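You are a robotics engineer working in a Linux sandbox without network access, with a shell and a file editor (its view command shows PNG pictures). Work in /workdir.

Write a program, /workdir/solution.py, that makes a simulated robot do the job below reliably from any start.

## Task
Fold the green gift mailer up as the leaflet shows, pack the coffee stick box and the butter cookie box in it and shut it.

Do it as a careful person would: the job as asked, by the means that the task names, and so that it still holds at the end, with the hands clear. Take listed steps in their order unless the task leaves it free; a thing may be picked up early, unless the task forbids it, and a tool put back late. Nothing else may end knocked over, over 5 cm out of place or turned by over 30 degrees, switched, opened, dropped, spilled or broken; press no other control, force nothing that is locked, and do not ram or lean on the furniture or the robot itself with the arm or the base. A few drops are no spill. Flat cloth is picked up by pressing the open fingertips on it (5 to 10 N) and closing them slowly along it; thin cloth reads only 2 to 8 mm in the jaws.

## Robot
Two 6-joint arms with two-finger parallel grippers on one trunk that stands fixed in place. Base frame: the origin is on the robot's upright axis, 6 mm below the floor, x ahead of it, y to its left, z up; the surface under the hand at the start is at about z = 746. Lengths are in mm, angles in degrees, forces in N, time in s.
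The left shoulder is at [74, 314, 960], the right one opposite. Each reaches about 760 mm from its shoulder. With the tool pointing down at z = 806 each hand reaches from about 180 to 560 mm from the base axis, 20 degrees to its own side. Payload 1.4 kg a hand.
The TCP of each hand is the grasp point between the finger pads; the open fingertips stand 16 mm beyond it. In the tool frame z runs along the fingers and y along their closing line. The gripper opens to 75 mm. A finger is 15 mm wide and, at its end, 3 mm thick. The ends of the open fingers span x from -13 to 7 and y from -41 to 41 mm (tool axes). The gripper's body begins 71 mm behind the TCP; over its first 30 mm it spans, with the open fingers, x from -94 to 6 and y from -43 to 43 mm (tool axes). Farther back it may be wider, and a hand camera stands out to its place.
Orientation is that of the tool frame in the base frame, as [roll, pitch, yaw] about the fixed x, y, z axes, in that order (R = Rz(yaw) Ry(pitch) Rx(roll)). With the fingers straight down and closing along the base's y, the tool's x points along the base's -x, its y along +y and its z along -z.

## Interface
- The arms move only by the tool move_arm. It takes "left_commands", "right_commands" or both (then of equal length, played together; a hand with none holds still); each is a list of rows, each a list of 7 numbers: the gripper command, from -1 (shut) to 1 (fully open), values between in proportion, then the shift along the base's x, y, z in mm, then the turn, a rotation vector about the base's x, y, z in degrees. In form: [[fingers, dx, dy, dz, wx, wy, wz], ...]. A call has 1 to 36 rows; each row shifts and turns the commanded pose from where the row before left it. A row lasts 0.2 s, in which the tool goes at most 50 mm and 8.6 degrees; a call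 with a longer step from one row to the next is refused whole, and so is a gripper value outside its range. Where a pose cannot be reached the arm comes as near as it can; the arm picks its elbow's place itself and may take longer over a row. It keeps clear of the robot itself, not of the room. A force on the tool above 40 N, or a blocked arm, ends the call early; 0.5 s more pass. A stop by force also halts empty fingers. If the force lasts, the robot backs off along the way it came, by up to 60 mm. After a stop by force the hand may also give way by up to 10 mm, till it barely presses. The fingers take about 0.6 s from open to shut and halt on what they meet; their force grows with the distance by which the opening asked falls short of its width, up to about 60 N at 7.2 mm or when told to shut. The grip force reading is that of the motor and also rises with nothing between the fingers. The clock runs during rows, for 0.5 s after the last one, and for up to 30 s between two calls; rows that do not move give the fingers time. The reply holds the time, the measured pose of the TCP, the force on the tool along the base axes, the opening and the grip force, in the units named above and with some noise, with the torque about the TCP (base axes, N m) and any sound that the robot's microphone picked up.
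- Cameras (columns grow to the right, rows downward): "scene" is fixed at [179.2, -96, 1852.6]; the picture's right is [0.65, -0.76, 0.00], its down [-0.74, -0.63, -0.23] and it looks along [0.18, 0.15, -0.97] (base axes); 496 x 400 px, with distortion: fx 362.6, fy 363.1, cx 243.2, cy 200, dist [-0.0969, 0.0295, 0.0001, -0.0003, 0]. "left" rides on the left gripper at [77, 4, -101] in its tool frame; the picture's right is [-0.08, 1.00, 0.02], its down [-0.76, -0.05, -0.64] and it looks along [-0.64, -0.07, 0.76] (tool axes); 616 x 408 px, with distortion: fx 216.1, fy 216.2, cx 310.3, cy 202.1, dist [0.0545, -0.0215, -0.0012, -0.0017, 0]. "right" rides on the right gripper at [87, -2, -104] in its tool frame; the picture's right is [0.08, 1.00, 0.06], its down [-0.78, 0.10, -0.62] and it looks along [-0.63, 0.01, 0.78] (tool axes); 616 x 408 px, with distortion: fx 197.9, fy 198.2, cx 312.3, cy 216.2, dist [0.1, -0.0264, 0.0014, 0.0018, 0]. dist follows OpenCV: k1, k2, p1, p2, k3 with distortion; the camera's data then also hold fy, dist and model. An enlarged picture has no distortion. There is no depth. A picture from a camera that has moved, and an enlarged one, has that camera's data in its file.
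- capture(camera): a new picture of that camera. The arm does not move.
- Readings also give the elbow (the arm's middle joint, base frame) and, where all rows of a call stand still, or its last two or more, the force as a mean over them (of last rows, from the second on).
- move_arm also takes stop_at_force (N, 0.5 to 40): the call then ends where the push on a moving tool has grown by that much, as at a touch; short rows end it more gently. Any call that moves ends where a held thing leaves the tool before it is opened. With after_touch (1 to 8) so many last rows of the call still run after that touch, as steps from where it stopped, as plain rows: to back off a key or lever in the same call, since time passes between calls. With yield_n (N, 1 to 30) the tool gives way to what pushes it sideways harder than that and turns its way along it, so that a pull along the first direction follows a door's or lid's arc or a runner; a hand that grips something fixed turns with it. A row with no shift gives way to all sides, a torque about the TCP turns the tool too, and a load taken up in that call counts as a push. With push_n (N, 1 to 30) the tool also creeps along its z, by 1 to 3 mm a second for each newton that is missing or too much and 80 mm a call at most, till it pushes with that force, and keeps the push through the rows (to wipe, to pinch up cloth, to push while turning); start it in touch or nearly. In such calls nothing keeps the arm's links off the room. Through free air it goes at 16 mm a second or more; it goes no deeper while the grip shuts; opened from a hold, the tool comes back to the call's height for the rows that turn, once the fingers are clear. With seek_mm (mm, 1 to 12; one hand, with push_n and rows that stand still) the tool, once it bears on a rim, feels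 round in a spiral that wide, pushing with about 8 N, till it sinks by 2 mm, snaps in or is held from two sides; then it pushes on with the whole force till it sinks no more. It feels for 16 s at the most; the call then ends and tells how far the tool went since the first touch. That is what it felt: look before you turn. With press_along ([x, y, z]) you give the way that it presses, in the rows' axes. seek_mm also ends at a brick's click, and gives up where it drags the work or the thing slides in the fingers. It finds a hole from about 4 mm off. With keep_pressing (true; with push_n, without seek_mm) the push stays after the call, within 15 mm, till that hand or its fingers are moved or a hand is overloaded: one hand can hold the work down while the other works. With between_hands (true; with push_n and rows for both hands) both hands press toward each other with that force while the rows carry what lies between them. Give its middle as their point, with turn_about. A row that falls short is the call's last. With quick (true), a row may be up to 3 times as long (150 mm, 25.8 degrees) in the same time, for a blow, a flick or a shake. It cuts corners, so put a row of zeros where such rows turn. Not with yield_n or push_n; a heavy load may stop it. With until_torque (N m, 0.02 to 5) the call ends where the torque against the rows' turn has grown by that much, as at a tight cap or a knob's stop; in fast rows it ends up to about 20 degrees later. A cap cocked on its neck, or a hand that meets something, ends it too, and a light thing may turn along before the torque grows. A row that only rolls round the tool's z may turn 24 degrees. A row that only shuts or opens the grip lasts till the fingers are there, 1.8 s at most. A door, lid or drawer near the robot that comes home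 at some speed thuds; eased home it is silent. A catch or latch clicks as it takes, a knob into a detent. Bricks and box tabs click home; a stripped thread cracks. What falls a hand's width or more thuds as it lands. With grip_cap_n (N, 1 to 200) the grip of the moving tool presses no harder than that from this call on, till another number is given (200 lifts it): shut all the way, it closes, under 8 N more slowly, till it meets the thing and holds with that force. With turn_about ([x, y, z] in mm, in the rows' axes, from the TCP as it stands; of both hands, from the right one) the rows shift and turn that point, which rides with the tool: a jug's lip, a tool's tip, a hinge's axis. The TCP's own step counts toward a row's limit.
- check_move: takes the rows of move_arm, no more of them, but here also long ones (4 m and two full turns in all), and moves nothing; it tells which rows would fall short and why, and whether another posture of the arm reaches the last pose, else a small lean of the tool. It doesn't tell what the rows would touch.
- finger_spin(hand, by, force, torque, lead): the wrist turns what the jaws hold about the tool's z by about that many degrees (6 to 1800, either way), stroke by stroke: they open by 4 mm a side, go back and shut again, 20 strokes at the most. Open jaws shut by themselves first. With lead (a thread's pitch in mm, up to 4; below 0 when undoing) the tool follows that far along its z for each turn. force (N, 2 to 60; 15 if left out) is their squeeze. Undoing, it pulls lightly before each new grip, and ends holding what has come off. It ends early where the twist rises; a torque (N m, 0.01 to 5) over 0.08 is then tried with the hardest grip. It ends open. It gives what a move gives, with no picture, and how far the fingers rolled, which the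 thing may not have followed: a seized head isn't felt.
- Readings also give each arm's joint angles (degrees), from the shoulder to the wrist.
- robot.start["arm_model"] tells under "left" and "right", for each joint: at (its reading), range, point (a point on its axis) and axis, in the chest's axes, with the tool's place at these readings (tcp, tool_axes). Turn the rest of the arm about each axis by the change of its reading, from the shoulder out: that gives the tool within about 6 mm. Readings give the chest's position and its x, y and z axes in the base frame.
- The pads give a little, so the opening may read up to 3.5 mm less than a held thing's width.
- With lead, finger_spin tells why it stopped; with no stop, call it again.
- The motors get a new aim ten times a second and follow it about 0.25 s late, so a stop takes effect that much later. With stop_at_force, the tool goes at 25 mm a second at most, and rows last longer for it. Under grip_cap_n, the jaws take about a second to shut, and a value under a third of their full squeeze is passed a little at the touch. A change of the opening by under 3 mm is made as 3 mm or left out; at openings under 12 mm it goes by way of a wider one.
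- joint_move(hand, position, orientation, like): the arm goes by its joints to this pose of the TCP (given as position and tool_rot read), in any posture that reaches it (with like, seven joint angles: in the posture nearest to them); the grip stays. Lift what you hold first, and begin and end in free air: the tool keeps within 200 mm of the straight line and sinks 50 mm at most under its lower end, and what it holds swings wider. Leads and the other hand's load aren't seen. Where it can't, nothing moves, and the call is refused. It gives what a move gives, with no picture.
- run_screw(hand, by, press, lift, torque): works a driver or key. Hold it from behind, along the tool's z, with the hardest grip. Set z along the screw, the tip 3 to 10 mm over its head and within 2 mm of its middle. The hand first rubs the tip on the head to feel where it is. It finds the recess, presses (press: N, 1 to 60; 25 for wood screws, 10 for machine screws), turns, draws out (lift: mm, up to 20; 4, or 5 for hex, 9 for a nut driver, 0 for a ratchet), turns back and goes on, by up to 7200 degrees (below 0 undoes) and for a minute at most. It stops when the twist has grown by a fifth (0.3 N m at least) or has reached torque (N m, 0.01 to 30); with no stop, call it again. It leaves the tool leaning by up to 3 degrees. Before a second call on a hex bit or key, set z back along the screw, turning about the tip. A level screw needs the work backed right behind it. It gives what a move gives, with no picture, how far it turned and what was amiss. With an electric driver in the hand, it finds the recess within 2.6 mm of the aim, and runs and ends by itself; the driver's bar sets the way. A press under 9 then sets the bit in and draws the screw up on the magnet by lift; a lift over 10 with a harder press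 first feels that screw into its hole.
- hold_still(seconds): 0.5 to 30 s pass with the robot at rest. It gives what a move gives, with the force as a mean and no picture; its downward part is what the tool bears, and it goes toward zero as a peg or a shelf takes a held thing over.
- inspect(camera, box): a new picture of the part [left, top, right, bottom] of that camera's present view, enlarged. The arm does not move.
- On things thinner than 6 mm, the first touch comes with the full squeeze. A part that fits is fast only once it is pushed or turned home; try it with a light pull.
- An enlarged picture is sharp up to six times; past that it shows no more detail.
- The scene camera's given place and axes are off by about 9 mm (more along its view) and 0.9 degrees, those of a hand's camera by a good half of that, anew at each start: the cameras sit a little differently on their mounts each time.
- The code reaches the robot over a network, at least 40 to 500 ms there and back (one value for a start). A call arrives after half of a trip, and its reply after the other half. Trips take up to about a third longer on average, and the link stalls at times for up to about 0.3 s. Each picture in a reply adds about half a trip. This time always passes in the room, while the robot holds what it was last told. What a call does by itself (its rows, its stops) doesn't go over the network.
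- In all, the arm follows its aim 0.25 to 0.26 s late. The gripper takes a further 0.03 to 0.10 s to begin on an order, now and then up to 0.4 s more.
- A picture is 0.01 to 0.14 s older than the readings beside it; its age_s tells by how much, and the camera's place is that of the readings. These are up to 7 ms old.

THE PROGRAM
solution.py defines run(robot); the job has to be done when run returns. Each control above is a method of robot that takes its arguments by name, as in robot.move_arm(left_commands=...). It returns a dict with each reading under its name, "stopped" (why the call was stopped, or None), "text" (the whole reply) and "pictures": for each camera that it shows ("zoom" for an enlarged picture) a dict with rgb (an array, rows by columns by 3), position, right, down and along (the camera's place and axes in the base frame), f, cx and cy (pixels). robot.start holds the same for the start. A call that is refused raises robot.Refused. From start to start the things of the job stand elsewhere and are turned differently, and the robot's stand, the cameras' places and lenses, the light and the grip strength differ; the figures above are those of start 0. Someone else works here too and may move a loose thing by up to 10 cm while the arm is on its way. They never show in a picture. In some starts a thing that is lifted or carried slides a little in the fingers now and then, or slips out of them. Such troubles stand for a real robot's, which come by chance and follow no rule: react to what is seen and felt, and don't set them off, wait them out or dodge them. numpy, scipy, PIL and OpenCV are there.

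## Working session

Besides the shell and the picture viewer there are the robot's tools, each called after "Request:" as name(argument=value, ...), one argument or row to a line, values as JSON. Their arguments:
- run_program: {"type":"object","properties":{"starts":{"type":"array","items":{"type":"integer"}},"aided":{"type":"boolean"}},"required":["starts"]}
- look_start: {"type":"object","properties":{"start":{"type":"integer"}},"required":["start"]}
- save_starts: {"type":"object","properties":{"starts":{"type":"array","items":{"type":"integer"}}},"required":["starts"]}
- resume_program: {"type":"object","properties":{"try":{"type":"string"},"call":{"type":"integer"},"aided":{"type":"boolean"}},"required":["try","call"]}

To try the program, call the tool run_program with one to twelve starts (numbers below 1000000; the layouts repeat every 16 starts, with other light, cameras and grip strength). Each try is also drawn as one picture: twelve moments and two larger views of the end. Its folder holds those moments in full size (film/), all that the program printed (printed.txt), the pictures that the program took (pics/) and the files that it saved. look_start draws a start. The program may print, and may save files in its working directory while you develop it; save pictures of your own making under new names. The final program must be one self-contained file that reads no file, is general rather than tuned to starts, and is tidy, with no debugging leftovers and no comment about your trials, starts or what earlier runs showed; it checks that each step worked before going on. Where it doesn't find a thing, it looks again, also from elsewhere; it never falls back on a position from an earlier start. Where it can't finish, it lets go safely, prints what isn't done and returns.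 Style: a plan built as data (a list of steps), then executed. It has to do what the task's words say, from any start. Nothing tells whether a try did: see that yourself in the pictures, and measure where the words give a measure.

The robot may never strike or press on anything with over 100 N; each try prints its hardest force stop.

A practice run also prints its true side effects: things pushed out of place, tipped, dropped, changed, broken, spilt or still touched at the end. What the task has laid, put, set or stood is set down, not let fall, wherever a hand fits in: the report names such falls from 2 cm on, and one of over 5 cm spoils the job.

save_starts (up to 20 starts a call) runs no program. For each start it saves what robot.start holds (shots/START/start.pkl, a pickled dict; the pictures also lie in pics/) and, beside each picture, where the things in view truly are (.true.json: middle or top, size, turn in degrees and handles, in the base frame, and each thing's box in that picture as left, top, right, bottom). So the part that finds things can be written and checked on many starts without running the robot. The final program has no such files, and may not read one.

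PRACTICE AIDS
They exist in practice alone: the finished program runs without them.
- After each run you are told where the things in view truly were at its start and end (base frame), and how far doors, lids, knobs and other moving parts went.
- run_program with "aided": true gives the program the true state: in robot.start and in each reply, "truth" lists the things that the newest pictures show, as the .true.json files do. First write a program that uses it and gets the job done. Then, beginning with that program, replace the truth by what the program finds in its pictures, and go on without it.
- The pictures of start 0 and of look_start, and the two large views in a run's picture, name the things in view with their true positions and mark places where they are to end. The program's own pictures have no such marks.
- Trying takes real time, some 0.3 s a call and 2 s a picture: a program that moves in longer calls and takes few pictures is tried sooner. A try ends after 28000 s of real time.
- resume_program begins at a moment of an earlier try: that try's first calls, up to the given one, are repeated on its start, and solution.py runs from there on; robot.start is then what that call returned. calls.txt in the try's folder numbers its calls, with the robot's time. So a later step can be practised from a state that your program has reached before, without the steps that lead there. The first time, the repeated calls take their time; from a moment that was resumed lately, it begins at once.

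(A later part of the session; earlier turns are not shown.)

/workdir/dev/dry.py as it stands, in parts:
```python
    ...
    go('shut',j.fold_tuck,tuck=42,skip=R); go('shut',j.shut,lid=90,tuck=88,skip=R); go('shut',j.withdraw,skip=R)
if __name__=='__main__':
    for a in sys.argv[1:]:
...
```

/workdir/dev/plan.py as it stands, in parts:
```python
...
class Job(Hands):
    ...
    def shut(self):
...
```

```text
truly, at the start (base frame, mm): green gift mailer middle [420.0, 94.0, 749.0], turned -83.0 degrees; coffee stick box middle [431.0, 354.0, 757.0], turned 154.0 degrees; green gift mailer inside top [424.0, 94.0, 750.0], turned -83.0 degrees; butter cookie box middle [316.0, -341.0, 757.0], turned 35.0 degrees; green gift mailer right front ear middle [350.0, -24.0, 749.0], turned to -0.0 degrees (shut 90.0, open 0.0); green gift mailer right wall top middle [439.0, -60.0, 749.0], turned to 0.0 degrees (shut 90.0, open 0.0); green gift mailer right inner wall middle [443.0, -94.0, 749.0], turned to 0.0 degrees (shut 90.0, open 0.0); green gift mailer right outer wall middle [435.0, -25.0, 749.0], turned to -0.0 degrees (shut 90.0, open 0.0); green gift mailer front wall middle [336.0, 83.0, 749.0], turned to 0.0 degrees (shut 90.0, open 0.0); green gift mailer right back ear middle [517.0, -4.0, 749.0], turned to 0.0 degrees (shut 90.0, open 0.0); green gift mailer back wall middle [505.0, 104.0, 749.0], turned to -0.0 degrees (shut 90.0, open 0.0); green gift mailer left front ear middle [324.0, 191.0, 749.0], turned to -0.0 degrees (shut 90.0, open 0.0); green gift mailer right lid wing middle [601.0, 15.0, 749.0], turned to 0.0 degrees (shut 90.0, open 0.0); green gift mailer left outer wall middle [406.0, 213.0, 749.0], turned to -0.0 degrees (shut 90.0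, open 0.0); green gift mailer left inner wall middle [397.0, 281.0, 749.0], turned to 0.0 degrees (shut 90.0, open 0.0); green gift mailer lid middle [588.0, 114.0, 749.0], turned to -0.0 degrees (shut 90.0, open 0.0)
truly, at the end (base frame, mm): green gift mailer middle [391.0, 6.0, 749.0], turned -91.0 degrees; coffee stick box middle [400.0, 6.0, 760.0], turned 89.0 degrees; yellow station plug middle [359.0, -499.0, 753.0], turned 77.0 degrees; purple station plug middle [351.0, -533.0, 753.0], turned 77.0 degrees; red station plug middle [367.0, -465.0, 753.0], turned 77.0 degrees; green station plug middle [578.0, 445.0, 753.0], turned -106.0 degrees; blue station plug middle [586.0, 479.0, 753.0], turned -103.0 degrees; green gift mailer left wall top middle [392.0, 91.0, 812.0], turned to 82.1 degrees (shut 90.0, open 0.0); green gift mailer left outer wall middle [392.0, 94.0, 780.0], turned to 89.6 degrees (shut 90.0, open 0.0); green gift mailer left inner wall middle [392.0, 87.0, 782.0], turned to 97.2 degrees (shut 90.0, open 0.0)
truly, parts that move: green gift mailer right front ear turns from 90 (shut) to 0 (open) degrees: -0 at the start, -70.1 to 157.9 on the way, 89.5 at the end; green gift mailer right wall top turns from 90 (shut) to 0 (open) degrees: 0 at the start, -0.1 to 99.1 on the way, 83.1 at the end; green gift mailer right inner wall turns from 90 (shut) to 0 (open) degrees: 0 at the start, 0 to 108.1 on the way, 96.2 at the end; green gift mailer right outer wall turns from 90 (shut) to 0 (open) degrees: -0 at the start, -0 to 90.4 on the way, 89.6 at the end; green gift mailer front wall turns from 90 (shut) to 0 (open) degrees: 0 at the start, 0 to 158.7 on the way, 89.3 at the end; green gift mailer right back ear turns from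 90 (shut) to 0 (open) degrees: 0 at the start, 0 to 154.5 on the way, 89.5 at the end; green gift mailer back wall turns from 90 (shut) to 0 (open) degrees: -0 at the start, -0 to 91.2 on the way, 91 at the end; green gift mailer left front ear turns from 90 (shut) to 0 (open) degrees: -0 at the start, -70.1 to 157.2 on the way, 89.5 at the end
Trouble: the butter cookie box is not where it was
The mailer is folded, packed and shut.

start 247: the program ran to its end; ended at 1279 s after 816 calls; force stops 0; side effects: none; picture: runs/080_start247/film.png
truly, at the start (base frame, mm): green gift mailer middle [476.0, 193.0, 747.0], turned -77.0 degrees; coffee stick box middle [549.0, 512.0, 755.0], turned 91.0 degrees; green gift mailer inside top [480.0, 194.0, 748.0], turned -77.0 degrees; butter cookie box middle [535.0, -143.0, 755.0], turned -154.0 degrees; green gift mailer left inner wall middle [435.0, 377.0, 747.0], turned to 0.0 degrees (shut 90.0, open 0.0); green gift mailer left front ear middle [370.0, 280.0, 747.0], turned to -0.0 degrees (shut 90.0, open 0.0); green gift mailer left wall top middle [442.0, 344.0, 747.0], turned to 0.0 degrees (shut 90.0, open 0.0); green gift mailer left outer wall middle [450.0, 310.0, 747.0], turned to -0.0 degrees (shut 90.0, open 0.0); green gift mailer left back ear middle [534.0, 317.0, 747.0], turned to 0.0 degrees (shut 90.0, open 0.0); green gift mailer front wall middle [393.0, 174.0, 747.0], turned to 0.0 degrees (shut 90.0, open 0.0); green gift mailer back wall middle [560.0, 212.0, 747.0], turned to -0.0 degrees (shut 90.0, open 0.0); green gift mailer left lid wing middle [620.0, 328.0, 747.0], turned to 0.0 degrees (shut 90.0, open 0.0); green gift mailer right front ear middle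 [418.0, 68.0, 747.0], turned to -0.0 degrees (shut 90.0, open 0.0); green gift mailer lid middle [641.0, 230.0, 747.0], turned to -0.0 degrees (shut 90.0, open 0.0); green gift mailer right outer wall middle [502.0, 76.0, 747.0], turned to -0.0 degrees (shut 90.0, open 0.0); green gift mailer right back ear middle [582.0, 105.0, 747.0], turned to 0.0 degrees (shut 90.0, open 0.0)
truly, at the end (base frame, mm): green gift mailer middle [439.0, 8.0, 747.0], turned -87.0 degrees; coffee stick box middle [450.0, 11.0, 758.0], turned -88.0 degrees; green gift mailer inside top [443.0, 8.0, 748.0], turned -87.0 degrees; butter cookie box middle [445.0, 6.0, 777.0], turned 93.0 degrees; green station plug middle [579.0, 611.0, 750.0], turned 127.0 degrees; blue station plug middle [552.0, 724.0, 750.0], turned -99.0 degrees; green gift mailer right wall top middle [444.0, -77.0, 810.0], turned to 82.1 degrees (shut 90.0, open 0.0)
truly, parts that move: green gift mailer left inner wall turns from 90 (shut) to 0 (open) degrees: 0 at the start, 0 to 109.8 on the way, 96.3 at the end; green gift mailer left front ear turns from 90 (shut) to 0 (open) degrees: -0 at the start, -71.2 to 156.5 on the way, 89.5 at the end; green gift mailer left wall top turns from 90 (shut) to 0 (open) degrees: 0 at the start, -0.1 to 99.2 on the way, 82.9 at the end; green gift mailer left outer wall turns from 90 (shut) to 0 (open) degrees: -0 at the start, -0 to 90.4 on the way, 89.6 at the end; green gift mailer left back ear turns from 90 (shut) to 0 (open) degrees: 0 at the start, 0 to 157.4 on the way, 89.5 at the end; green gift mailer front wall turns from 90 (shut) to 0 (open) degrees: 0 at the start, 0 to 159.1 on the way, 89.3 at the end; green gift mailer back wall turns from 90 (shut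) to 0 (open) degrees: -0 at the start, -0.1 to 91.2 on the way, 91 at the end; green gift mailer left lid wing turns from 90 (shut) to 0 (open) degrees: 0 at the start, -0.9 to 165.7 on the way, 94.3 at the end
The mailer is folded, packed and shut.

start 248: the program ran to its end; ended at 1232 s after 854 calls; force stops 0; side effects: none; picture: runs/080_start248/film.png
truly, at the start (base frame, mm): green gift mailer middle [474.0, 123.0, 734.0], turned -90.0 degrees; coffee stick box middle [491.0, 416.0, 742.0], turned -50.0 degrees; green gift mailer inside top [478.0, 123.0, 735.0], turned -90.0 degrees; butter cookie box middle [354.0, -275.0, 742.0], turned 48.0 degrees; green gift mailer left front ear middle [390.0, 231.0, 734.0], turned to -0.0 degrees (shut 90.0, open 0.0); green gift mailer front wall middle [389.0, 123.0, 734.0], turned to 0.0 degrees (shut 90.0, open 0.0); green gift mailer right front ear middle [391.0, 14.0, 734.0], turned to -0.0 degrees (shut 90.0, open 0.0); green gift mailer left outer wall middle [474.0, 243.0, 734.0], turned to -0.0 degrees (shut 90.0, open 0.0); green gift mailer left wall top middle [474.0, 278.0, 734.0], turned to 0.0 degrees (shut 90.0, open 0.0); green gift mailer left inner wall middle [474.0, 312.0, 734.0], turned to 0.0 degrees (shut 90.0, open 0.0); green gift mailer right wall top middle [475.0, -32.0, 734.0], turned to 0.0 degrees (shut 90.0, open 0.0); green gift mailer right inner wall middle [475.0, -66.0, 734.0], turned to 0.0 degrees (shut 90.0, open 0.0); green gift mailer right outer wall middle [475.0, 3.0, 734.0], turned to -0.0 degrees (shut 90.0, open 0.0); green gift mailer left back ear middle [558.0, 232.0, 734.0], turned to 0.0 degrees (shut 90.0, open 0.0); green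 gift mailer back wall middle [560.0, 124.0, 734.0], turned to -0.0 degrees (shut 90.0, open 0.0); green gift mailer right back ear middle [559.0, 15.0, 734.0], turned to 0.0 degrees (shut 90.0, open 0.0)
truly, at the end (base frame, mm): green gift mailer middle [391.0, 1.0, 734.0], turned -91.0 degrees; coffee stick box middle [402.0, 5.0, 745.0], turned -91.0 degrees; green gift mailer inside top [395.0, 1.0, 735.0], turned -91.0 degrees; butter cookie box middle [401.0, 2.0, 764.0], turned 90.0 degrees; purple station plug middle [525.0, -482.0, 738.0], turned 88.0 degrees; yellow station plug middle [527.0, -447.0, 738.0], turned 88.0 degrees; red station plug middle [528.0, -412.0, 738.0], turned 88.0 degrees; green station plug middle [581.0, 491.0, 738.0], turned 95.0 degrees; blue station plug middle [581.0, 624.0, 738.0], turned -124.0 degrees; green gift mailer left wall top middle [393.0, 86.0, 798.0], turned to 81.9 degrees (shut 90.0, open 0.0); green gift mailer left outer wall middle [393.0, 90.0, 766.0], turned to 89.6 degrees (shut 90.0, open 0.0)
truly, parts that move: green gift mailer left front ear turns from 90 (shut) to 0 (open) degrees: -0 at the start, -73.4 to 156.9 on the way, 89.5 at the end; green gift mailer front wall turns from 90 (shut) to 0 (open) degrees: 0 at the start, 0 to 159.7 on the way, 89.3 at the end; green gift mailer right front ear turns from 90 (shut) to 0 (open) degrees: -0 at the start, -73.4 to 156.7 on the way, 89.6 at the end; green gift mailer left outer wall turns from 90 (shut) to 0 (open) degrees: -0 at the start, -1.9 to 90.4 on the way, 89.6 at the end; green gift mailer left wall top turns from 90 (shut) to 0 (open) degrees: 0 at the start, -0.6 to 98.1 on the way, 81.9 at the end; green gift mailer left inner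 wall turns from 90 (shut) to 0 (open) degrees: 0 at the start, -0.4 to 110.6 on the way, 97.4 at the end; green gift mailer right wall top turns from 90 (shut) to 0 (open) degrees: 0 at the start, -0.2 to 99.1 on the way, 82 at the end; green gift mailer right inner wall turns from 90 (shut) to 0 (open) degrees: 0 at the start, -0.1 to 111 on the way, 97.3 at the end
The mailer is folded, packed and shut.
```

```bash
cd /workdir && cmp solution.py bak/final_080.py && echo same && ls runs | grep '^080' && ls runs/080_start238 && cat runs/080_start238/printed.txt | tail -30 && wc -l runs/080_start238/calls.txt
```

```text
same
080_start237
080_start238
080_start239
080_start240
080_start241
080_start242
080_start243
080_start244
080_start245
080_start246
080_start247
080_start248
calls.txt
film
film.png
pics
printed.txt
solution.py
Trouble: a move ended early: stopped in row 5 (right hand): the force on the tool passed its limit at 40 N (the readings are from after the stop); the commanded pose is now the measured one
Trouble: the right hand cannot follow its way
The mailer is folded, packed and shut.
860 runs/080_start238/calls.txt
```

View /workdir/runs/080_start238/film.png

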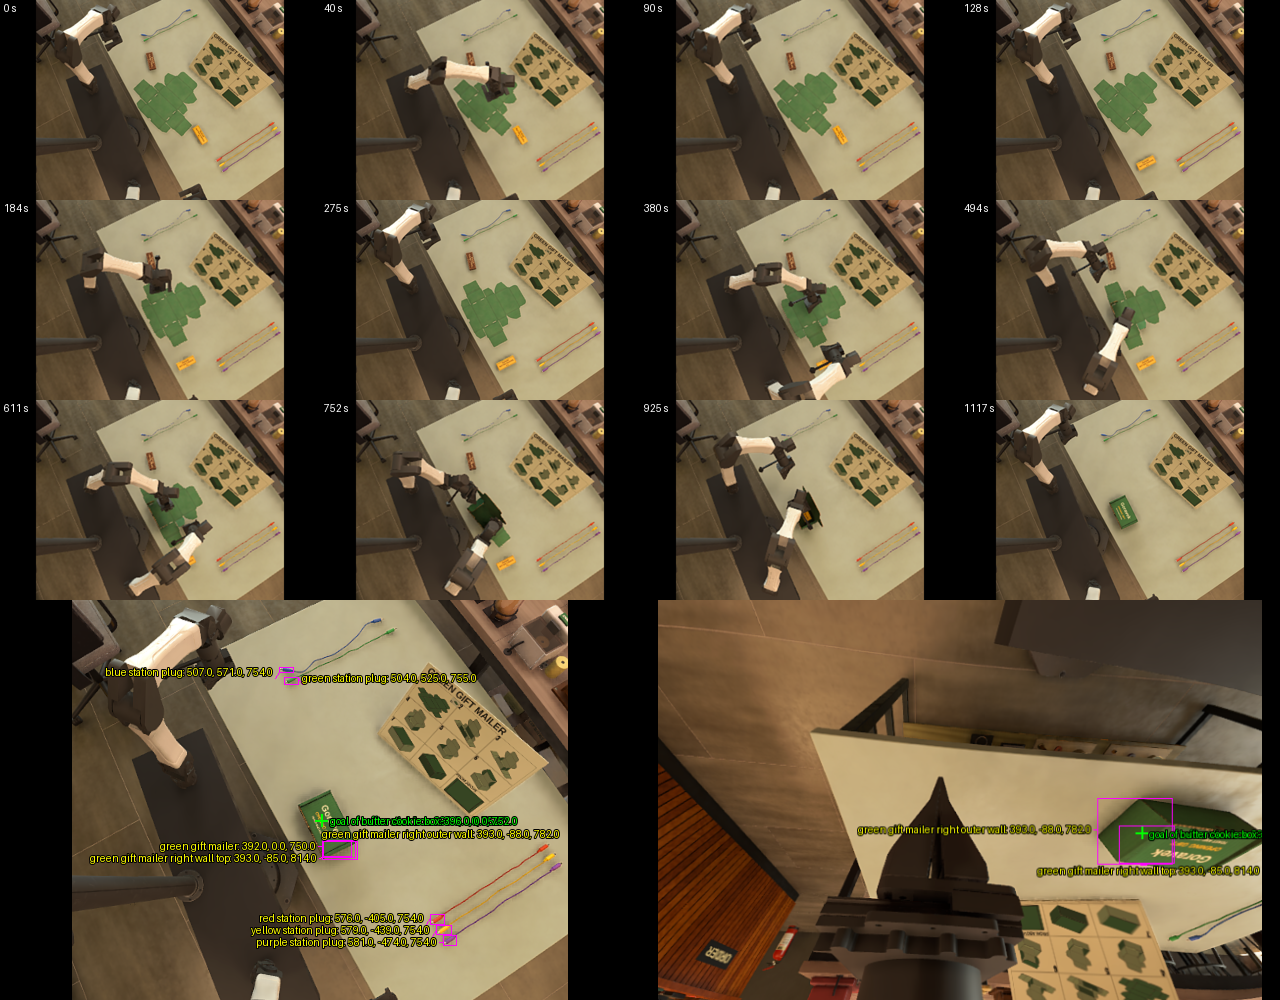

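```bash
cd /workdir && grep -n -i 'stop\|limit' runs/080_start238/calls.txt | cut -c1-260 | head -40; head -5 runs/080_start238/calls.txt | cut -c1-300; ls runs/080_start238/pics | grep png | wc -l; ls runs/080_start238/film
```

```text
1 1.8 s move_arm
2 2.9 s hold_still
3 3.0 s inspect
4 4.5 s move_arm
5 5.6 s hold_still
144
00_0s.png
01_40s.png
02_90s.png
03_128s.png
04_184s.png
05_275s.png
06_380s.png
07_494s.png
08_611s.png
09_752s.png
10_925s.png
11_1117s.png
```

View /workdir/runs/080_start245/film.png

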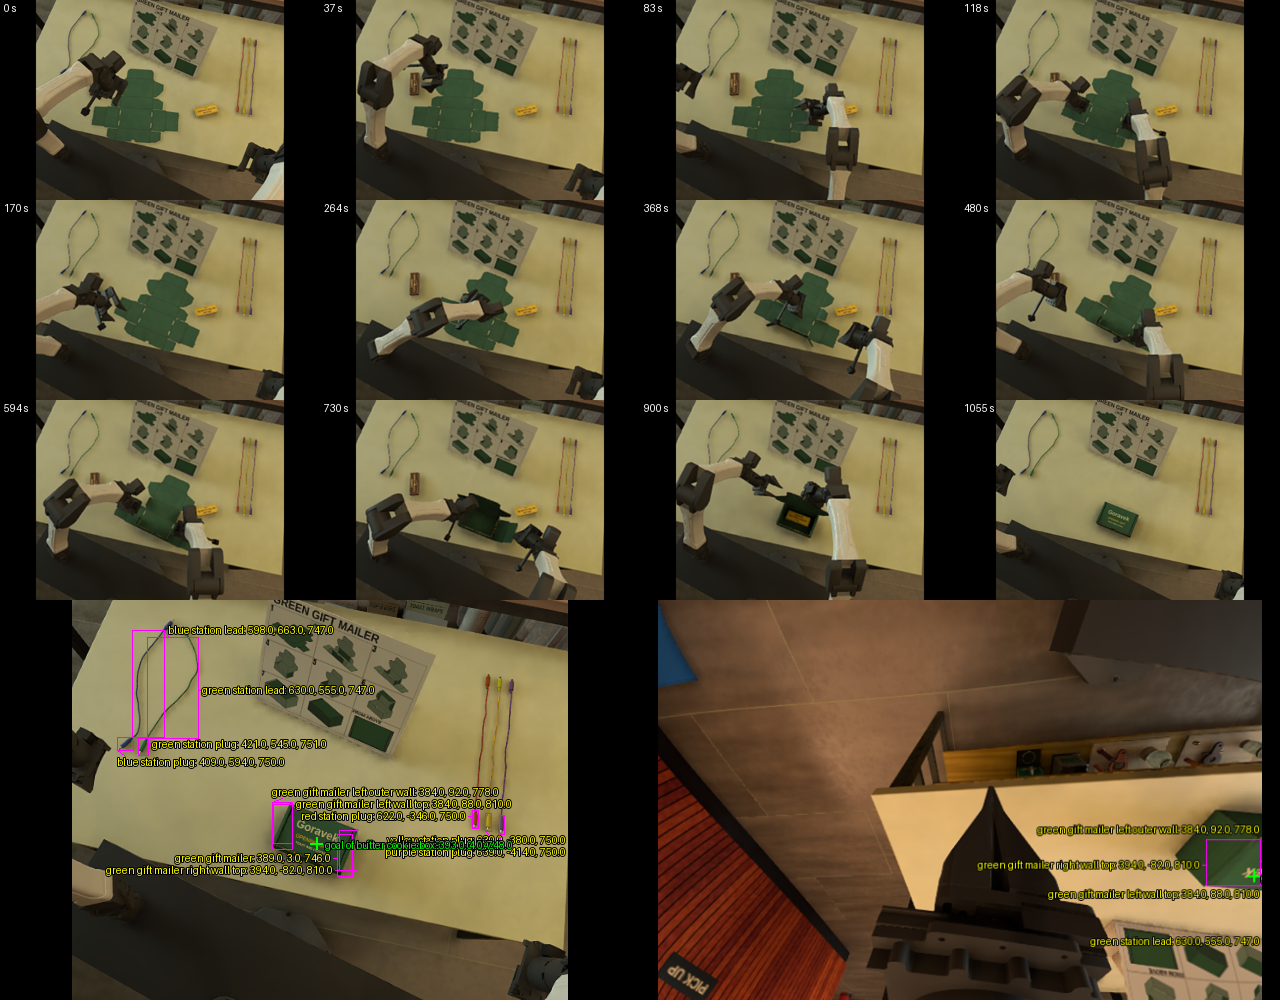

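View /workdir/runs/080_start246/film.png

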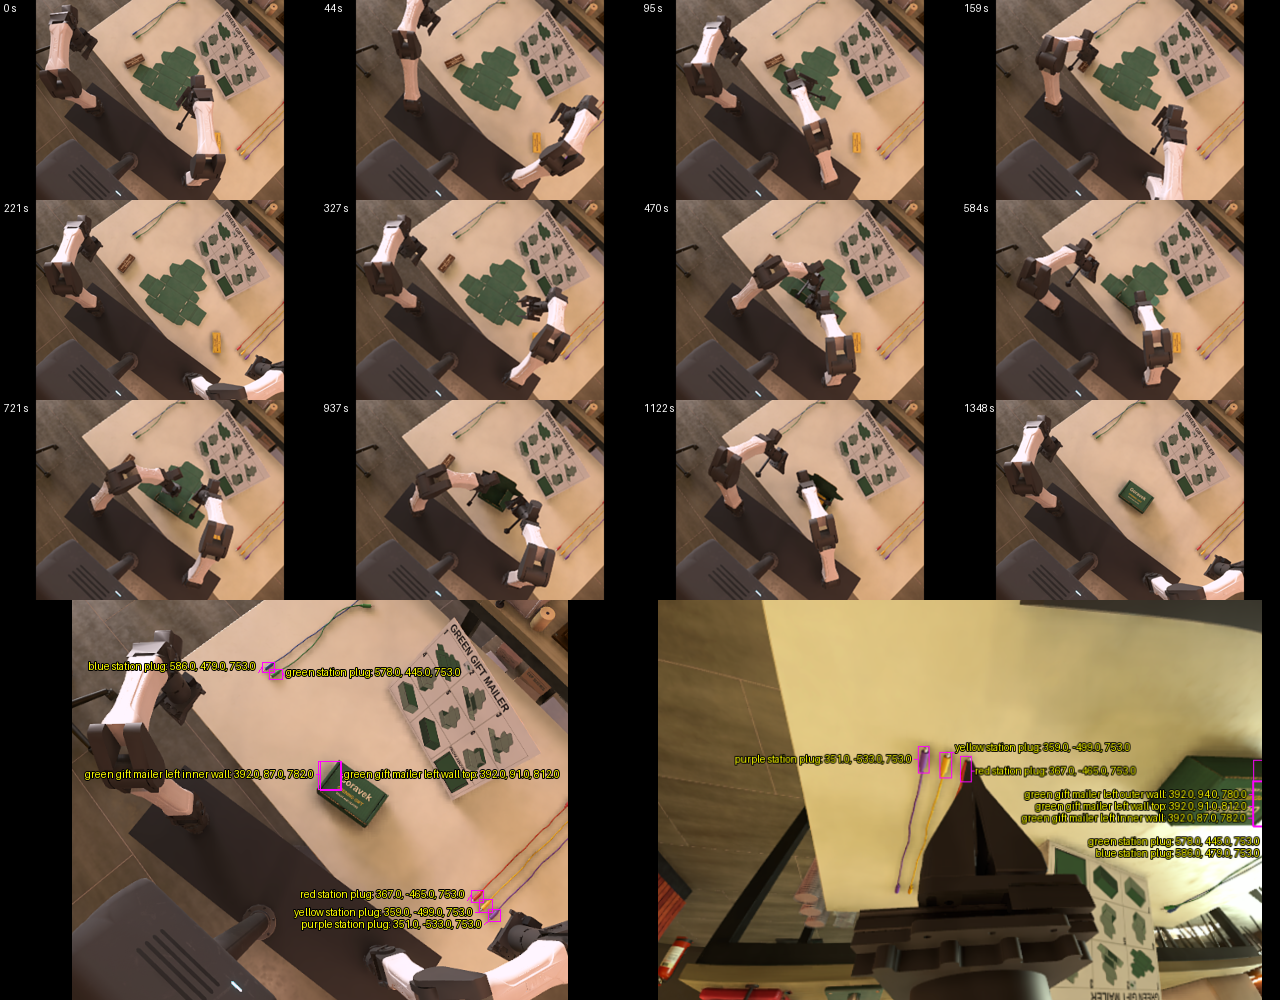

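```bash
cd /workdir && ls runs/080_start246/pics | grep png | tail -30 | tr '\n' ' '; echo; ls runs/080_start238/pics | grep png | tr '\n' ' '; echo; cat v.py; grep -n "PLAN\b" solution.py; sed -n '/^PLAN/,$p' solution.py
```

```text
755_left.png 759_zoom.png 760_zoom.png 761_zoom.png 768_right.png 772_scene.png 775_left.png 776_right.png 779_left.png 780_right.png 783_left.png 784_right.png 787_left.png 788_right.png 796_right.png 809_zoom.png 810_zoom.png 820_right.png 823_zoom.png 824_zoom.png 825_zoom.png 856_zoom.png 857_zoom.png 889_zoom.png 890_zoom.png 908_zoom.png 909_zoom.png 948_zoom.png 949_zoom.png 950_zoom.png 
000_left.png 000_right.png 000_scene.png 003_zoom.png 007_zoom.png 010_zoom.png 014_zoom.png 017_zoom.png 021_zoom.png 024_zoom.png 028_zoom.png 031_zoom.png 034_scene.png 035_zoom.png 039_left.png 042_left.png 046_left.png 050_left.png 054_left.png 056_scene.png 057_zoom.png 061_right.png 065_right.png 068_right.png 072_right.png 076_right.png 079_scene.png 080_zoom.png 082_scene.png 085_left.png 086_right.png 090_left.png 091_right.png 095_right.png 110_right.png 113_scene.png 114_zoom.png 134_scene.png 135_zoom.png 137_scene.png 138_zoom.png 156_scene.png 157_zoom.png 160_left.png 164_left.png 167_left.png 170_left.png 174_left.png 177_left.png 181_left.png 184_left.png 187_left.png 190_left.png 194_left.png 196_scene.png 197_zoom.png 200_right.png 203_right.png 207_right.png 210_right.png 213_right.png 217_right.png 220_right.png 223_right.png 226_right.png 230_right.png 233_right.png 235_scene.png 236_zoom.png 253_zoom.png 254_zoom.png 255_zoom.png 272_zoom.png 273_zoom.png 274_zoom.png 288_zoom.png 289_zoom.png 290_zoom.png 318_zoom.png 319_zoom.png 320_zoom.png 361_zoom.png 362_zoom.png 363_zoom.png 383_zoom.png 384_zoom.png 385_zoom.png 407_zoom.png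 408_zoom.png 409_zoom.png 432_zoom.png 433_zoom.png 434_zoom.png 456_zoom.png 457_zoom.png 458_zoom.png 491_zoom.png 492_zoom.png 493_zoom.png 525_zoom.png 526_zoom.png 527_zoom.png 530_zoom.png 531_zoom.png 532_zoom.png 548_zoom.png 549_zoom.png 550_zoom.png 567_zoom.png 568_zoom.png 586_zoom.png 587_zoom.png 604_zoom.png 605_zoom.png 651_zoom.png 652_zoom.png 702_zoom.png 703_zoom.png 713_zoom.png 714_zoom.png 715_zoom.png 721_left.png 734_zoom.png 735_zoom.png 747_left.png 750_zoom.png 751_zoom.png 752_zoom.png 759_right.png 773_zoom.png 774_zoom.png 786_right.png 789_zoom.png 790_zoom.png 791_zoom.png 822_zoom.png 823_zoom.png 855_zoom.png 856_zoom.png 874_zoom.png 875_zoom.png 913_zoom.png 914_zoom.png 915_zoom.png 
# v.py NCOL WIDTH RUN:n[,n..][:cam] ...  pictures recorded at these calls
exec(open('/workdir/dev/lg.py').read())
ims,L=[],[]
for a in sys.argv[3:]:
    r,ns,*c=a.split(':')
    for e in log(r):
        if str(e['n']) in ns.split(',') or e['tag'] in ns.split(','):
            for k,d in enumerate(e['views']):
                if not c or str(k) in c[0]: ims.append(bright(unpackview(d).rgb)); L.append(f"{r.split('start')[1]} {e['n']} {e['tag']}")
sheet(ims,int(sys.argv[1]),int(sys.argv[2]),labels=L)
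2086:PLAN = [
2138:    execute(Job(robot), PLAN)
PLAN = [
    *[Step(f"find the {side} fingertips in their camera", Job.learn_eye, (side,), 3) for side in SIDES],
    Step("find the blank", Job.find_blank, (), 2),
    *[Step(f"get to know the {side} arm", Job.learn_arm, (side, 5), 3) for side in SIDES],
    Step("survey the table", Job.survey, (), 4),
    *[Step(f"get the {name} box out of the way", Job.clear_way, (name,), 7) for name in ("coffee", "cookie")],
    Step("slide the blank before the robot", Job.place_blank, (Job.find_blank,), 6),
    *[Step(f"calibrate the {side} arm", Job.learn_arm, (side, 11), 3) for side in SIDES],
    *[Step(f"lift the edge of the {side} back ear", Job.pry_back_ear, (side,), 12) for side in SIDES],
    Step("lift the edge of the front wall", Job.pry_front, (), 14),
    Step("fold the front wall up", Job.fold_front, (), 4),
    *[Step(f"fold the {side} front ear in", Job.fold_front_ear, (side,), 5) for side in SIDES],
    *[Step(f"fold the {side} back ear in", Job.fold_back_ear, (side,), 4) for side in SIDES],
    Step("set the front wall upright", Job.right_front, (), 3),
    Step("straighten the blank", Job.place_blank, (Job.look,), 5),
    *[Step(f"raise and lock the {side} side wall", Job.fold_side, (side,), 6) for side in SIDES],
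    Step("straighten the tray", Job.place_tray, (1,), 6),
    *[Step(f"pack the {name} box", Job.pack, (name,), 9) for name in ("coffee", "cookie")],
    Step("straighten the full tray", Job.place_tray, (2,), 6),
    *[Step(f"fold the lid's {side} wing", Job.fold_wing, (side,), 4) for side in SIDES],
    Step("fold the tuck flap", Job.fold_tuck, (), 3),
    Step("shut the lid", Job.shut, (), 3),
    Step("take the hands away", Job.withdraw, (), 3),
]


def attempt(job, action, *arguments):
    """True if the action reached its goal, False if not yet, and None if it ran into trouble."""
    try:
        return action(job, *arguments)
    except (Trouble, job.body.robot.Refused, ValueError, cv2.error) as trouble:
        print(f"Trouble: {trouble}")
        return None


def execute(job, steps):
    for k, step in enumerate(steps):
        for retries in range(step.tries):
            job.retries = retries
            done = attempt(job, step.action, *step.arguments)
            if done:
                break
            if done is None:
                attempt(job, Job.recover)
        else:
            attempt(job, Job.withdraw)
            print("Not done:", "; ".join(left.name for left in steps[k:]))
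            return
    print("The mailer is folded, packed and shut.")


def run(robot):
    execute(Job(robot), PLAN)
```

```bash
cd /workdir && awk '{printf "%s:%s:%s ", $1,$2,substr($4,1,4)} NR%12==0{print ""}' runs/080_start238/calls.txt | head -30; cat runs/080_start238/pics/010_*.json | head -c 900
```

```text
1:1.8:move 2:2.9:hold 3:3.0:insp 4:4.5:move 5:5.6:hold 6:5.7:insp 7:7.2:move 8:8.3:hold 9:8.4:insp 10:9.9:move 11:11.0:hold 12:11.1:insp 
13:12.6:move 14:13.7:hold 15:13.8:insp 16:15.3:move 17:16.4:hold 18:16.5:insp 19:18.6:move 20:19.7:hold 21:19.8:insp 22:21.3:move 23:22.4:hold 24:22.5:insp 
25:24.0:move 26:25.1:hold 27:25.2:insp 28:27.7:move 29:27.8:capt 30:28.1:insp 31:33.1:move 32:34.2:hold 33:34.3:capt 34:36.6:move 35:37.7:hold 36:37.8:capt 
37:40.2:move 38:41.3:hold 39:41.4:capt 40:46.7:move 41:47.9:hold 42:48.0:capt 43:51.1:move 44:52.2:hold 45:52.3:capt 46:55.7:move 47:55.8:capt 48:56.1:insp 
49:60.8:move 50:61.9:hold 51:62.0:capt 52:66.2:move 53:67.3:hold 54:67.4:capt 55:71.2:move 56:72.2:hold 57:72.3:capt 58:75.3:move 59:76.4:hold 60:76.5:capt 
61:83.2:move 62:84.3:hold 63:84.5:capt 64:89.9:move 65:90.0:capt 66:90.3:insp 67:91.2:move 68:91.3:capt 69:93.9:move 70:95.0:hold 71:95.1:capt 72:95.2:capt 
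73:97.5:move 74:98.6:hold 75:98.7:capt 76:98.9:capt 77:106.5:move 78:107.3:move 79:107.4:capt 80:109.0:move 81:109.9:move 82:113.5:move 83:114.6:hold 84:115.7:move 
85:119.3:move 86:120.1:move 87:120.9:move 88:122.0:move 89:123.0:move 90:124.0:move 91:125.0:move 92:125.2:capt 93:128.0:move 94:128.1:capt 95:128.4:insp 96:132.8:move 
97:133.7:move 98:134.7:move 99:135.7:move 100:136.8:move 101:137.8:move 102:138.7:move 103:139.5:move 104:140.3:move 105:141.1:move 106:142.0:move 107:142.8:move 108:143.9:move 
109:144.8:move 110:145.8:move 111:147.3:move 112:151.4:move 113:151.5:capt 114:151.8:insp 115:152.8:move 116:152.9:capt 117:153.2:insp 118:157.5:move 119:158.3:move 120:159.1:move 
121:159.9:move 122:161.0:move 123:162.0:move 124:162.8:move 125:163.8:move 126:164.8:move 127:165.8:move 128:166.6:move 129:167.5:move 130:168.5:move 131:170.0:move 132:174.1:move 
133:174.2:capt 134:174.5:insp 135:179.2:move 136:180.3:hold 137:180.4:capt 138:183.0:move 139:184.1:hold 140:184.2:capt 141:186.3:move 142:187.4:hold 143:187.5:capt 144:191.1:move 
145:192.2:hold 146:192.3:capt 147:194.4:move 148:195.5:hold 149:195.6:capt 150:199.2:move 151:200.3:hold 152:200.4:capt 153:204.0:move 154:205.1:hold 155:205.2:capt 156:206.9:move 
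157:208.0:hold 158:208.1:capt 159:210.1:move 160:211.2:hold 161:211.3:capt 162:213.8:move 163:214.9:hold 164:215.0:capt 165:218.4:move 166:219.5:hold 167:219.6:capt 168:223.4:move 
169:223.5:capt 170:223.8:insp 171:227.8:move 172:228.9:hold 173:229.0:capt 174:232.7:move 175:233.8:hold 176:233.9:capt 177:236.2:move 178:237.3:hold 179:237.4:capt 180:239.5:move 
181:240.6:hold 182:240.7:capt 183:245.1:move 184:246.2:hold 185:246.3:capt 186:248.4:move 187:249.6:hold 188:249.7:capt 189:253.6:move 190:254.7:hold 191:254.8:capt 192:257.4:move 
193:258.5:hold 194:258.6:capt 195:261.4:move 196:262.5:hold 197:262.6:capt 198:265.6:move 199:266.7:hold 200:266.8:capt 201:269.5:move 202:270.6:hold 203:270.8:capt 204:274.6:move 
205:274.7:capt 206:275.0:insp 207:279.4:move 208:280.2:move 209:281.0:move 210:281.9:move 211:282.9:move 212:283.9:move 213:284.7:move 214:285.7:move 215:286.5:move 216:287.6:hold 
217:289.7:move 218:290.7:move 219:291.8:move 220:292.6:move 221:296.2:move 222:296.4:insp 223:296.5:insp 224:296.7:insp 225:299.4:move 226:300.2:move 227:301.0:move 228:301.8:move 
229:302.9:move 230:303.9:move 231:304.7:move 232:305.9:move 233:306.7:move 234:307.9:hold 235:309.6:move 236:310.6:move 237:311.6:move 238:312.4:move 239:317.1:move 240:317.2:insp 
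241:317.4:insp 242:317.6:insp 243:321.9:move 244:322.7:move 245:323.8:move 246:324.8:move 247:325.6:move 248:326.8:move 249:327.9:hold 250:330.1:move 251:331.1:move 252:332.1:move 
253:332.9:move 254:337.3:move 255:337.4:insp 256:337.6:insp 257:337.8:insp 258:342.1:move 259:342.9:move 260:343.7:move 261:344.6:move 262:345.6:move 263:346.6:move 264:347.6:move 
265:348.6:move 266:349.7:hold 267:351.7:move 268:352.6:move 269:355.2:move 270:356.1:move 271:356.9:move 272:357.7:move 273:358.8:move 274:359.8:move 275:360.6:move 276:361.8:move 
277:362.8:hold 278:365.0:move 279:366.0:move 280:367.0:move 281:367.9:move 282:372.4:move 283:372.5:insp 284:372.6:insp 285:372.8:insp 286:375.7:move 287:376.5:move 288:377.4:move 
289:378.2:move 290:379.2:move 291:380.2:move 292:381.0:move 293:385.3:move 294:386.2:move 295:387.1:move 296:388.1:move 297:389.1:move 298:390.1:move 299:391.0:move 300:391.8:move 
301:392.8:move 302:393.6:move 303:394.6:move 304:395.7:move 305:396.7:move 306:397.7:move 307:398.7:move 308:399.8:move 309:400.8:move 310:401.6:move 311:402.6:move 312:406.2:hold 
313:407.3:move 314:408.1:move 315:410.7:move 316:411.5:move 317:413.2:move 318:417.0:move 319:418.1:move 320:418.9:move 321:420.5:move 322:423.1:move 323:423.2:insp 324:423.4:insp 
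325:423.6:insp 326:427.2:move 327:428.0:move 328:429.2:move 329:430.0:move 330:431.7:move 331:432.8:hold 332:433.9:move 333:434.9:move 334:435.7:move 335:439.6:move 336:443.1:hold 
337:444.0:move 338:445.6:move 339:446.4:move 340:447.4:move 341:448.2:move 342:450.5:move 343:455.4:move 344:455.5:insp 345:455.6:insp 346:455.8:insp 347:459.4:move 348:460.2:move 
349:461.0:move 350:461.8:move 351:463.1:move 352:463.9:move 353:465.5:move 354:466.6:hold 355:467.5:move 356:468.5:move 357:469.3:move 358:474.4:move 359:478.0:hold 360:478.8:move 
{"position": [302.9, 413.2, 1019.8], "right": [0.1291, 0.991, 0.0359], "down": [0.8763, -0.131, 0.4637], "along": [0.4642, -0.0284, -0.8853], "f": 797.0, "cx": 356.0, "cy": 233.7, "age_s": 0.039}
```

```bash
cd /workdir && cat > /tmp/sh.py <<'E'
import glob, cv2, numpy as np, os, sys
def tile(p, w, lab):
    im=cv2.imread(p); h=int(w*0.8)
    s=min(w/im.shape[1],h/im.shape[0]); im=cv2.resize(im,None,fx=s,fy=s,interpolation=cv2.INTER_AREA)
    im=(255*(im/255.)**0.7).astype(np.uint8)
    o=np.zeros((h,w,3),np.uint8); o[:im.shape[0],:im.shape[1]]=im[:h,:w]
    cv2.putText(o,lab,(4,16),0,0.5,(0,0,255),2); return o
def sheet(L,nc,w,out):
    T=[tile(p,w,l) for p,l in L]
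    while len(T)%nc: T.append(T[0]*0)
    cv2.imwrite(out,np.vstack([np.hstack(T[i:i+nc]) for i in range(0,len(T),nc)]))
if __name__=='__main__':
    A,B=[],[]
    for n in range(237,249):
        P=sorted(glob.glob(f'runs/080_start{n}/pics/*.png'),key=lambda p:int(os.path.basename(p).split('_')[0]))
        k=max(i for i,p in enumerate(P) if p.endswith(('right.png','left.png')))
        A.append((P[k+1],f'{n} {os.path.basename(P[k+1])}')); B.append((P[-1],f'{n} {os.path.basename(P[-1])}'))
    sheet(A,4,380,'/tmp/packed.png'); sheet(B,4,380,'/tmp/shut.png')
E
python3 /tmp/sh.py; awk 'NR>360{printf "%s:%s:%s ", $1,$2,substr($4,1,1)} NR>360&&NR%20==0{print ""}' runs/080_start238/calls.txt
```

```text
361:481.9:m 362:482.7:m 363:483.7:m 364:484.5:m 365:486.8:m 366:488.8:m 367:488.9:i 368:489.1:i 369:489.3:i 370:492.8:m 371:493.6:m 372:494.4:m 373:495.2:m 374:496.4:m 375:497.3:m 376:498.9:m 377:500.0:h 378:501.1:m 379:502.1:m 380:502.9:m 
381:507.0:m 382:510.6:h 383:511.4:m 384:513.3:m 385:514.1:m 386:515.1:m 387:515.9:m 388:518.3:m 389:523.2:m 390:523.3:i 391:523.5:i 392:523.7:i 393:527.0:m 394:527.9:m 395:528.7:m 396:529.5:m 397:530.7:m 398:531.5:m 399:533.3:m 400:534.4:h 
401:535.5:m 402:536.5:m 403:537.4:m 404:542.4:m 405:546.0:h 406:546.9:m 407:549.9:m 408:550.8:m 409:551.8:m 410:552.6:m 411:554.9:m 412:557.1:m 413:557.2:i 414:557.4:i 415:557.5:i 416:562.2:m 417:563.0:m 418:563.8:m 419:564.8:m 420:565.8:m 
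421:566.8:m 422:567.7:m 423:570.1:m 424:571.0:m 425:572.0:m 426:573.0:m 427:573.8:m 428:574.9:m 429:575.9:m 430:576.7:m 431:577.5:m 432:578.5:m 433:579.4:m 434:580.3:m 435:581.3:m 436:582.1:m 437:585.7:h 438:586.5:m 439:588.2:m 440:589.0:m 
441:590.6:m 442:592.6:m 443:593.7:m 444:594.5:m 445:596.1:m 446:600.0:m 447:600.1:i 448:600.3:i 449:600.4:i 450:604.9:m 451:605.7:m 452:606.9:m 453:608.0:m 454:608.8:m 455:611.0:m 456:611.8:m 457:612.6:m 458:613.5:m 459:614.5:m 460:615.5:m 
461:616.5:m 462:617.6:m 463:618.5:m 464:619.3:m 465:620.1:m 466:620.9:m 467:621.9:m 468:622.7:m 469:623.7:m 470:627.3:h 471:628.1:m 472:629.8:m 473:630.7:m 474:632.3:m 475:634.1:m 476:635.2:m 477:636.0:m 478:637.6:m 479:641.7:m 480:641.8:i 
481:642.0:i 482:642.1:i 483:643.4:m 484:643.5:i 485:643.7:i 486:643.8:i 487:648.3:m 488:649.1:m 489:650.0:m 490:651.0:m 491:652.0:m 492:653.0:m 493:654.0:m 494:654.9:m 495:656.0:m 496:656.8:m 497:657.6:m 498:658.5:m 499:659.5:m 500:660.9:m 
501:665.2:m 502:665.3:i 503:665.5:i 504:665.7:i 505:668.3:m 506:669.1:m 507:670.1:m 508:671.0:m 509:672.2:m 510:673.0:m 511:673.8:m 512:674.6:m 513:676.3:m 514:677.4:h 515:678.2:m 516:679.6:m 517:680.4:m 518:682.1:m 519:683.0:m 520:683.1:i 
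521:683.2:i 522:685.5:m 523:686.4:m 524:687.2:m 525:688.0:m 526:689.2:m 527:690.0:m 528:690.9:m 529:691.7:m 530:693.3:m 531:694.4:h 532:695.2:m 533:696.6:m 534:697.5:m 535:699.5:m 536:700.3:m 537:702.1:m 538:704.8:m 539:704.9:i 540:705.0:i 
541:707.3:m 542:708.2:m 543:709.0:m 544:709.9:m 545:711.1:m 546:711.9:m 547:713.5:m 548:714.6:h 549:715.4:m 550:716.2:m 551:717.0:m 552:719.1:m 553:719.9:m 554:721.5:m 555:724.2:m 556:724.3:i 557:724.4:i 558:727.1:m 559:728.0:m 560:729.6:m 
561:730.5:m 562:731.5:m 563:732.5:m 564:733.3:m 565:736.0:m 566:736.8:m 567:737.8:m 568:738.6:m 569:739.6:m 570:740.4:m 571:741.5:m 572:742.5:m 573:743.3:m 574:744.3:m 575:745.3:m 576:746.2:m 577:747.5:m 578:748.6:m 579:749.6:m 580:750.6:m 
581:751.6:m 582:753.0:m 583:753.9:m 584:755.1:m 585:756.1:m 586:757.4:m 587:758.8:m 588:759.6:m 589:761.2:m 590:762.2:m 591:763.2:m 592:764.2:m 593:765.3:m 594:766.3:m 595:767.1:m 596:768.2:m 597:769.2:m 598:770.2:m 599:771.2:m 600:773.7:m 
601:776.5:m 602:776.6:i 603:776.8:i 604:777.8:m 605:780.2:m 606:781.0:m 607:781.8:m 608:783.2:m 609:784.1:m 610:785.1:m 611:786.1:m 612:788.8:m 613:789.6:m 614:790.4:m 615:791.4:m 616:792.2:m 617:793.5:m 618:794.4:m 619:795.5:m 620:796.5:m 
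621:797.3:m 622:798.4:m 623:799.4:m 624:800.2:m 625:801.5:m 626:803.1:m 627:804.3:m 628:805.4:m 629:806.4:m 630:807.2:m 631:808.0:m 632:808.8:m 633:809.9:m 634:811.2:m 635:812.6:m 636:813.9:m 637:814.9:m 638:815.7:m 639:816.7:m 640:817.9:m 
641:818.9:m 642:821.1:m 643:822.6:m 644:823.5:m 645:824.5:m 646:825.6:m 647:827.1:m 648:827.9:m 649:828.9:m 650:829.8:m 651:832.0:m 652:832.1:i 653:832.3:i 654:833.4:m 655:834.4:m 656:835.2:m 657:836.0:m 658:836.8:m 659:837.6:m 660:839.9:m 
661:842.1:m 662:842.2:i 663:842.4:i 664:842.5:i 665:844.4:m 666:848.8:m 667:850.1:m 668:851.0:m 669:851.8:m 670:851.9:c 671:853.5:m 672:854.6:m 673:858.2:m 674:859.3:h 675:860.3:m 676:861.4:m 677:863.0:m 678:864.0:m 679:864.8:m 680:865.7:m 
681:866.5:m 682:867.3:m 683:867.4:i 684:867.5:i 685:870.7:m 686:872.4:m 687:873.2:m 688:874.0:m 689:874.8:m 690:875.8:m 691:877.0:m 692:878.1:m 693:879.1:m 694:880.3:m 695:880.4:c 696:883.7:m 697:887.8:m 698:887.9:i 699:888.0:i 700:888.2:i 
701:890.3:m 702:892.3:m 703:893.5:m 704:894.3:m 705:895.1:m 706:896.0:m 707:896.1:c 708:897.7:m 709:898.5:m 710:902.1:m 711:903.3:h 712:904.3:m 713:905.3:m 714:909.0:m 715:910.0:m 716:910.8:m 717:911.6:m 718:912.4:m 719:913.2:m 720:914.2:m 
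721:914.3:i 722:914.4:i 723:917.6:m 724:919.0:m 725:919.9:m 726:920.7:m 727:921.5:m 728:922.5:m 729:923.5:m 730:924.5:m 731:925.6:m 732:926.6:m 733:926.7:c 734:930.1:m 735:934.1:m 736:934.3:i 737:934.4:i 738:934.6:i 739:939.1:m 740:939.9:m 
741:940.8:m 742:941.6:m 743:943.0:m 744:943.9:m 745:944.7:m 746:945.5:m 747:947.3:m 748:948.5:h 749:949.3:m 750:950.1:m 751:954.0:m 752:954.8:m 753:956.0:m 754:957.0:m 755:957.8:m 756:958.6:m 757:959.5:m 758:960.3:m 759:961.2:m 760:962.0:m 
761:963.3:m 762:964.6:m 763:965.8:m 764:966.8:m 765:968.5:h 766:971.2:m 767:975.0:m 768:975.2:i 769:975.3:i 770:976.5:m 771:979.1:m 772:983.6:m 773:987.8:m 774:988.7:m 775:989.5:m 776:990.9:m 777:991.7:m 778:993.4:m 779:994.5:h 780:995.3:m 
781:996.1:m 782:999.9:m 783:1000.8:m 784:1001.6:m 785:1002.4:m 786:1003.6:m 787:1004.7:m 788:1005.7:m 789:1006.6:m 790:1007.4:m 791:1008.4:m 792:1009.2:m 793:1010.0:m 794:1011.3:m 795:1012.6:m 796:1013.6:m 797:1014.7:m 798:1016.3:h 799:1018.9:m 800:1022.8:m 
801:1022.9:i 802:1023.0:i 803:1025.2:m 804:1026.0:m 805:1026.8:m 806:1027.7:m 807:1028.7:m 808:1029.7:m 809:1030.5:m 810:1031.5:m 811:1035.0:m 812:1038.6:h 813:1039.4:m 814:1041.5:m 815:1042.3:m 816:1044.7:m 817:1050.0:m 818:1050.8:m 819:1050.9:i 820:1051.1:i 
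821:1055.6:m 822:1056.4:m 823:1057.2:m 824:1058.0:m 825:1058.8:m 826:1059.9:m 827:1060.7:m 828:1061.7:m 829:1062.5:m 830:1063.6:m 831:1064.4:m 832:1065.4:m 833:1066.4:m 834:1067.3:m 835:1068.1:m 836:1069.1:m 837:1069.9:m 838:1070.8:m 839:1071.7:m 840:1072.5:m 
841:1073.3:m 842:1074.1:m 843:1075.7:m 844:1076.7:m 845:1077.7:m 846:1079.1:m 847:1080.1:m 848:1081.1:m 849:1101.8:h 850:1102.7:m 851:1104.3:m 852:1107.9:m 853:1109.0:m 854:1109.8:m 855:1111.4:m 856:1113.1:m 857:1113.2:i 858:1113.3:i 859:1113.5:i 860:1116.8:m 
```

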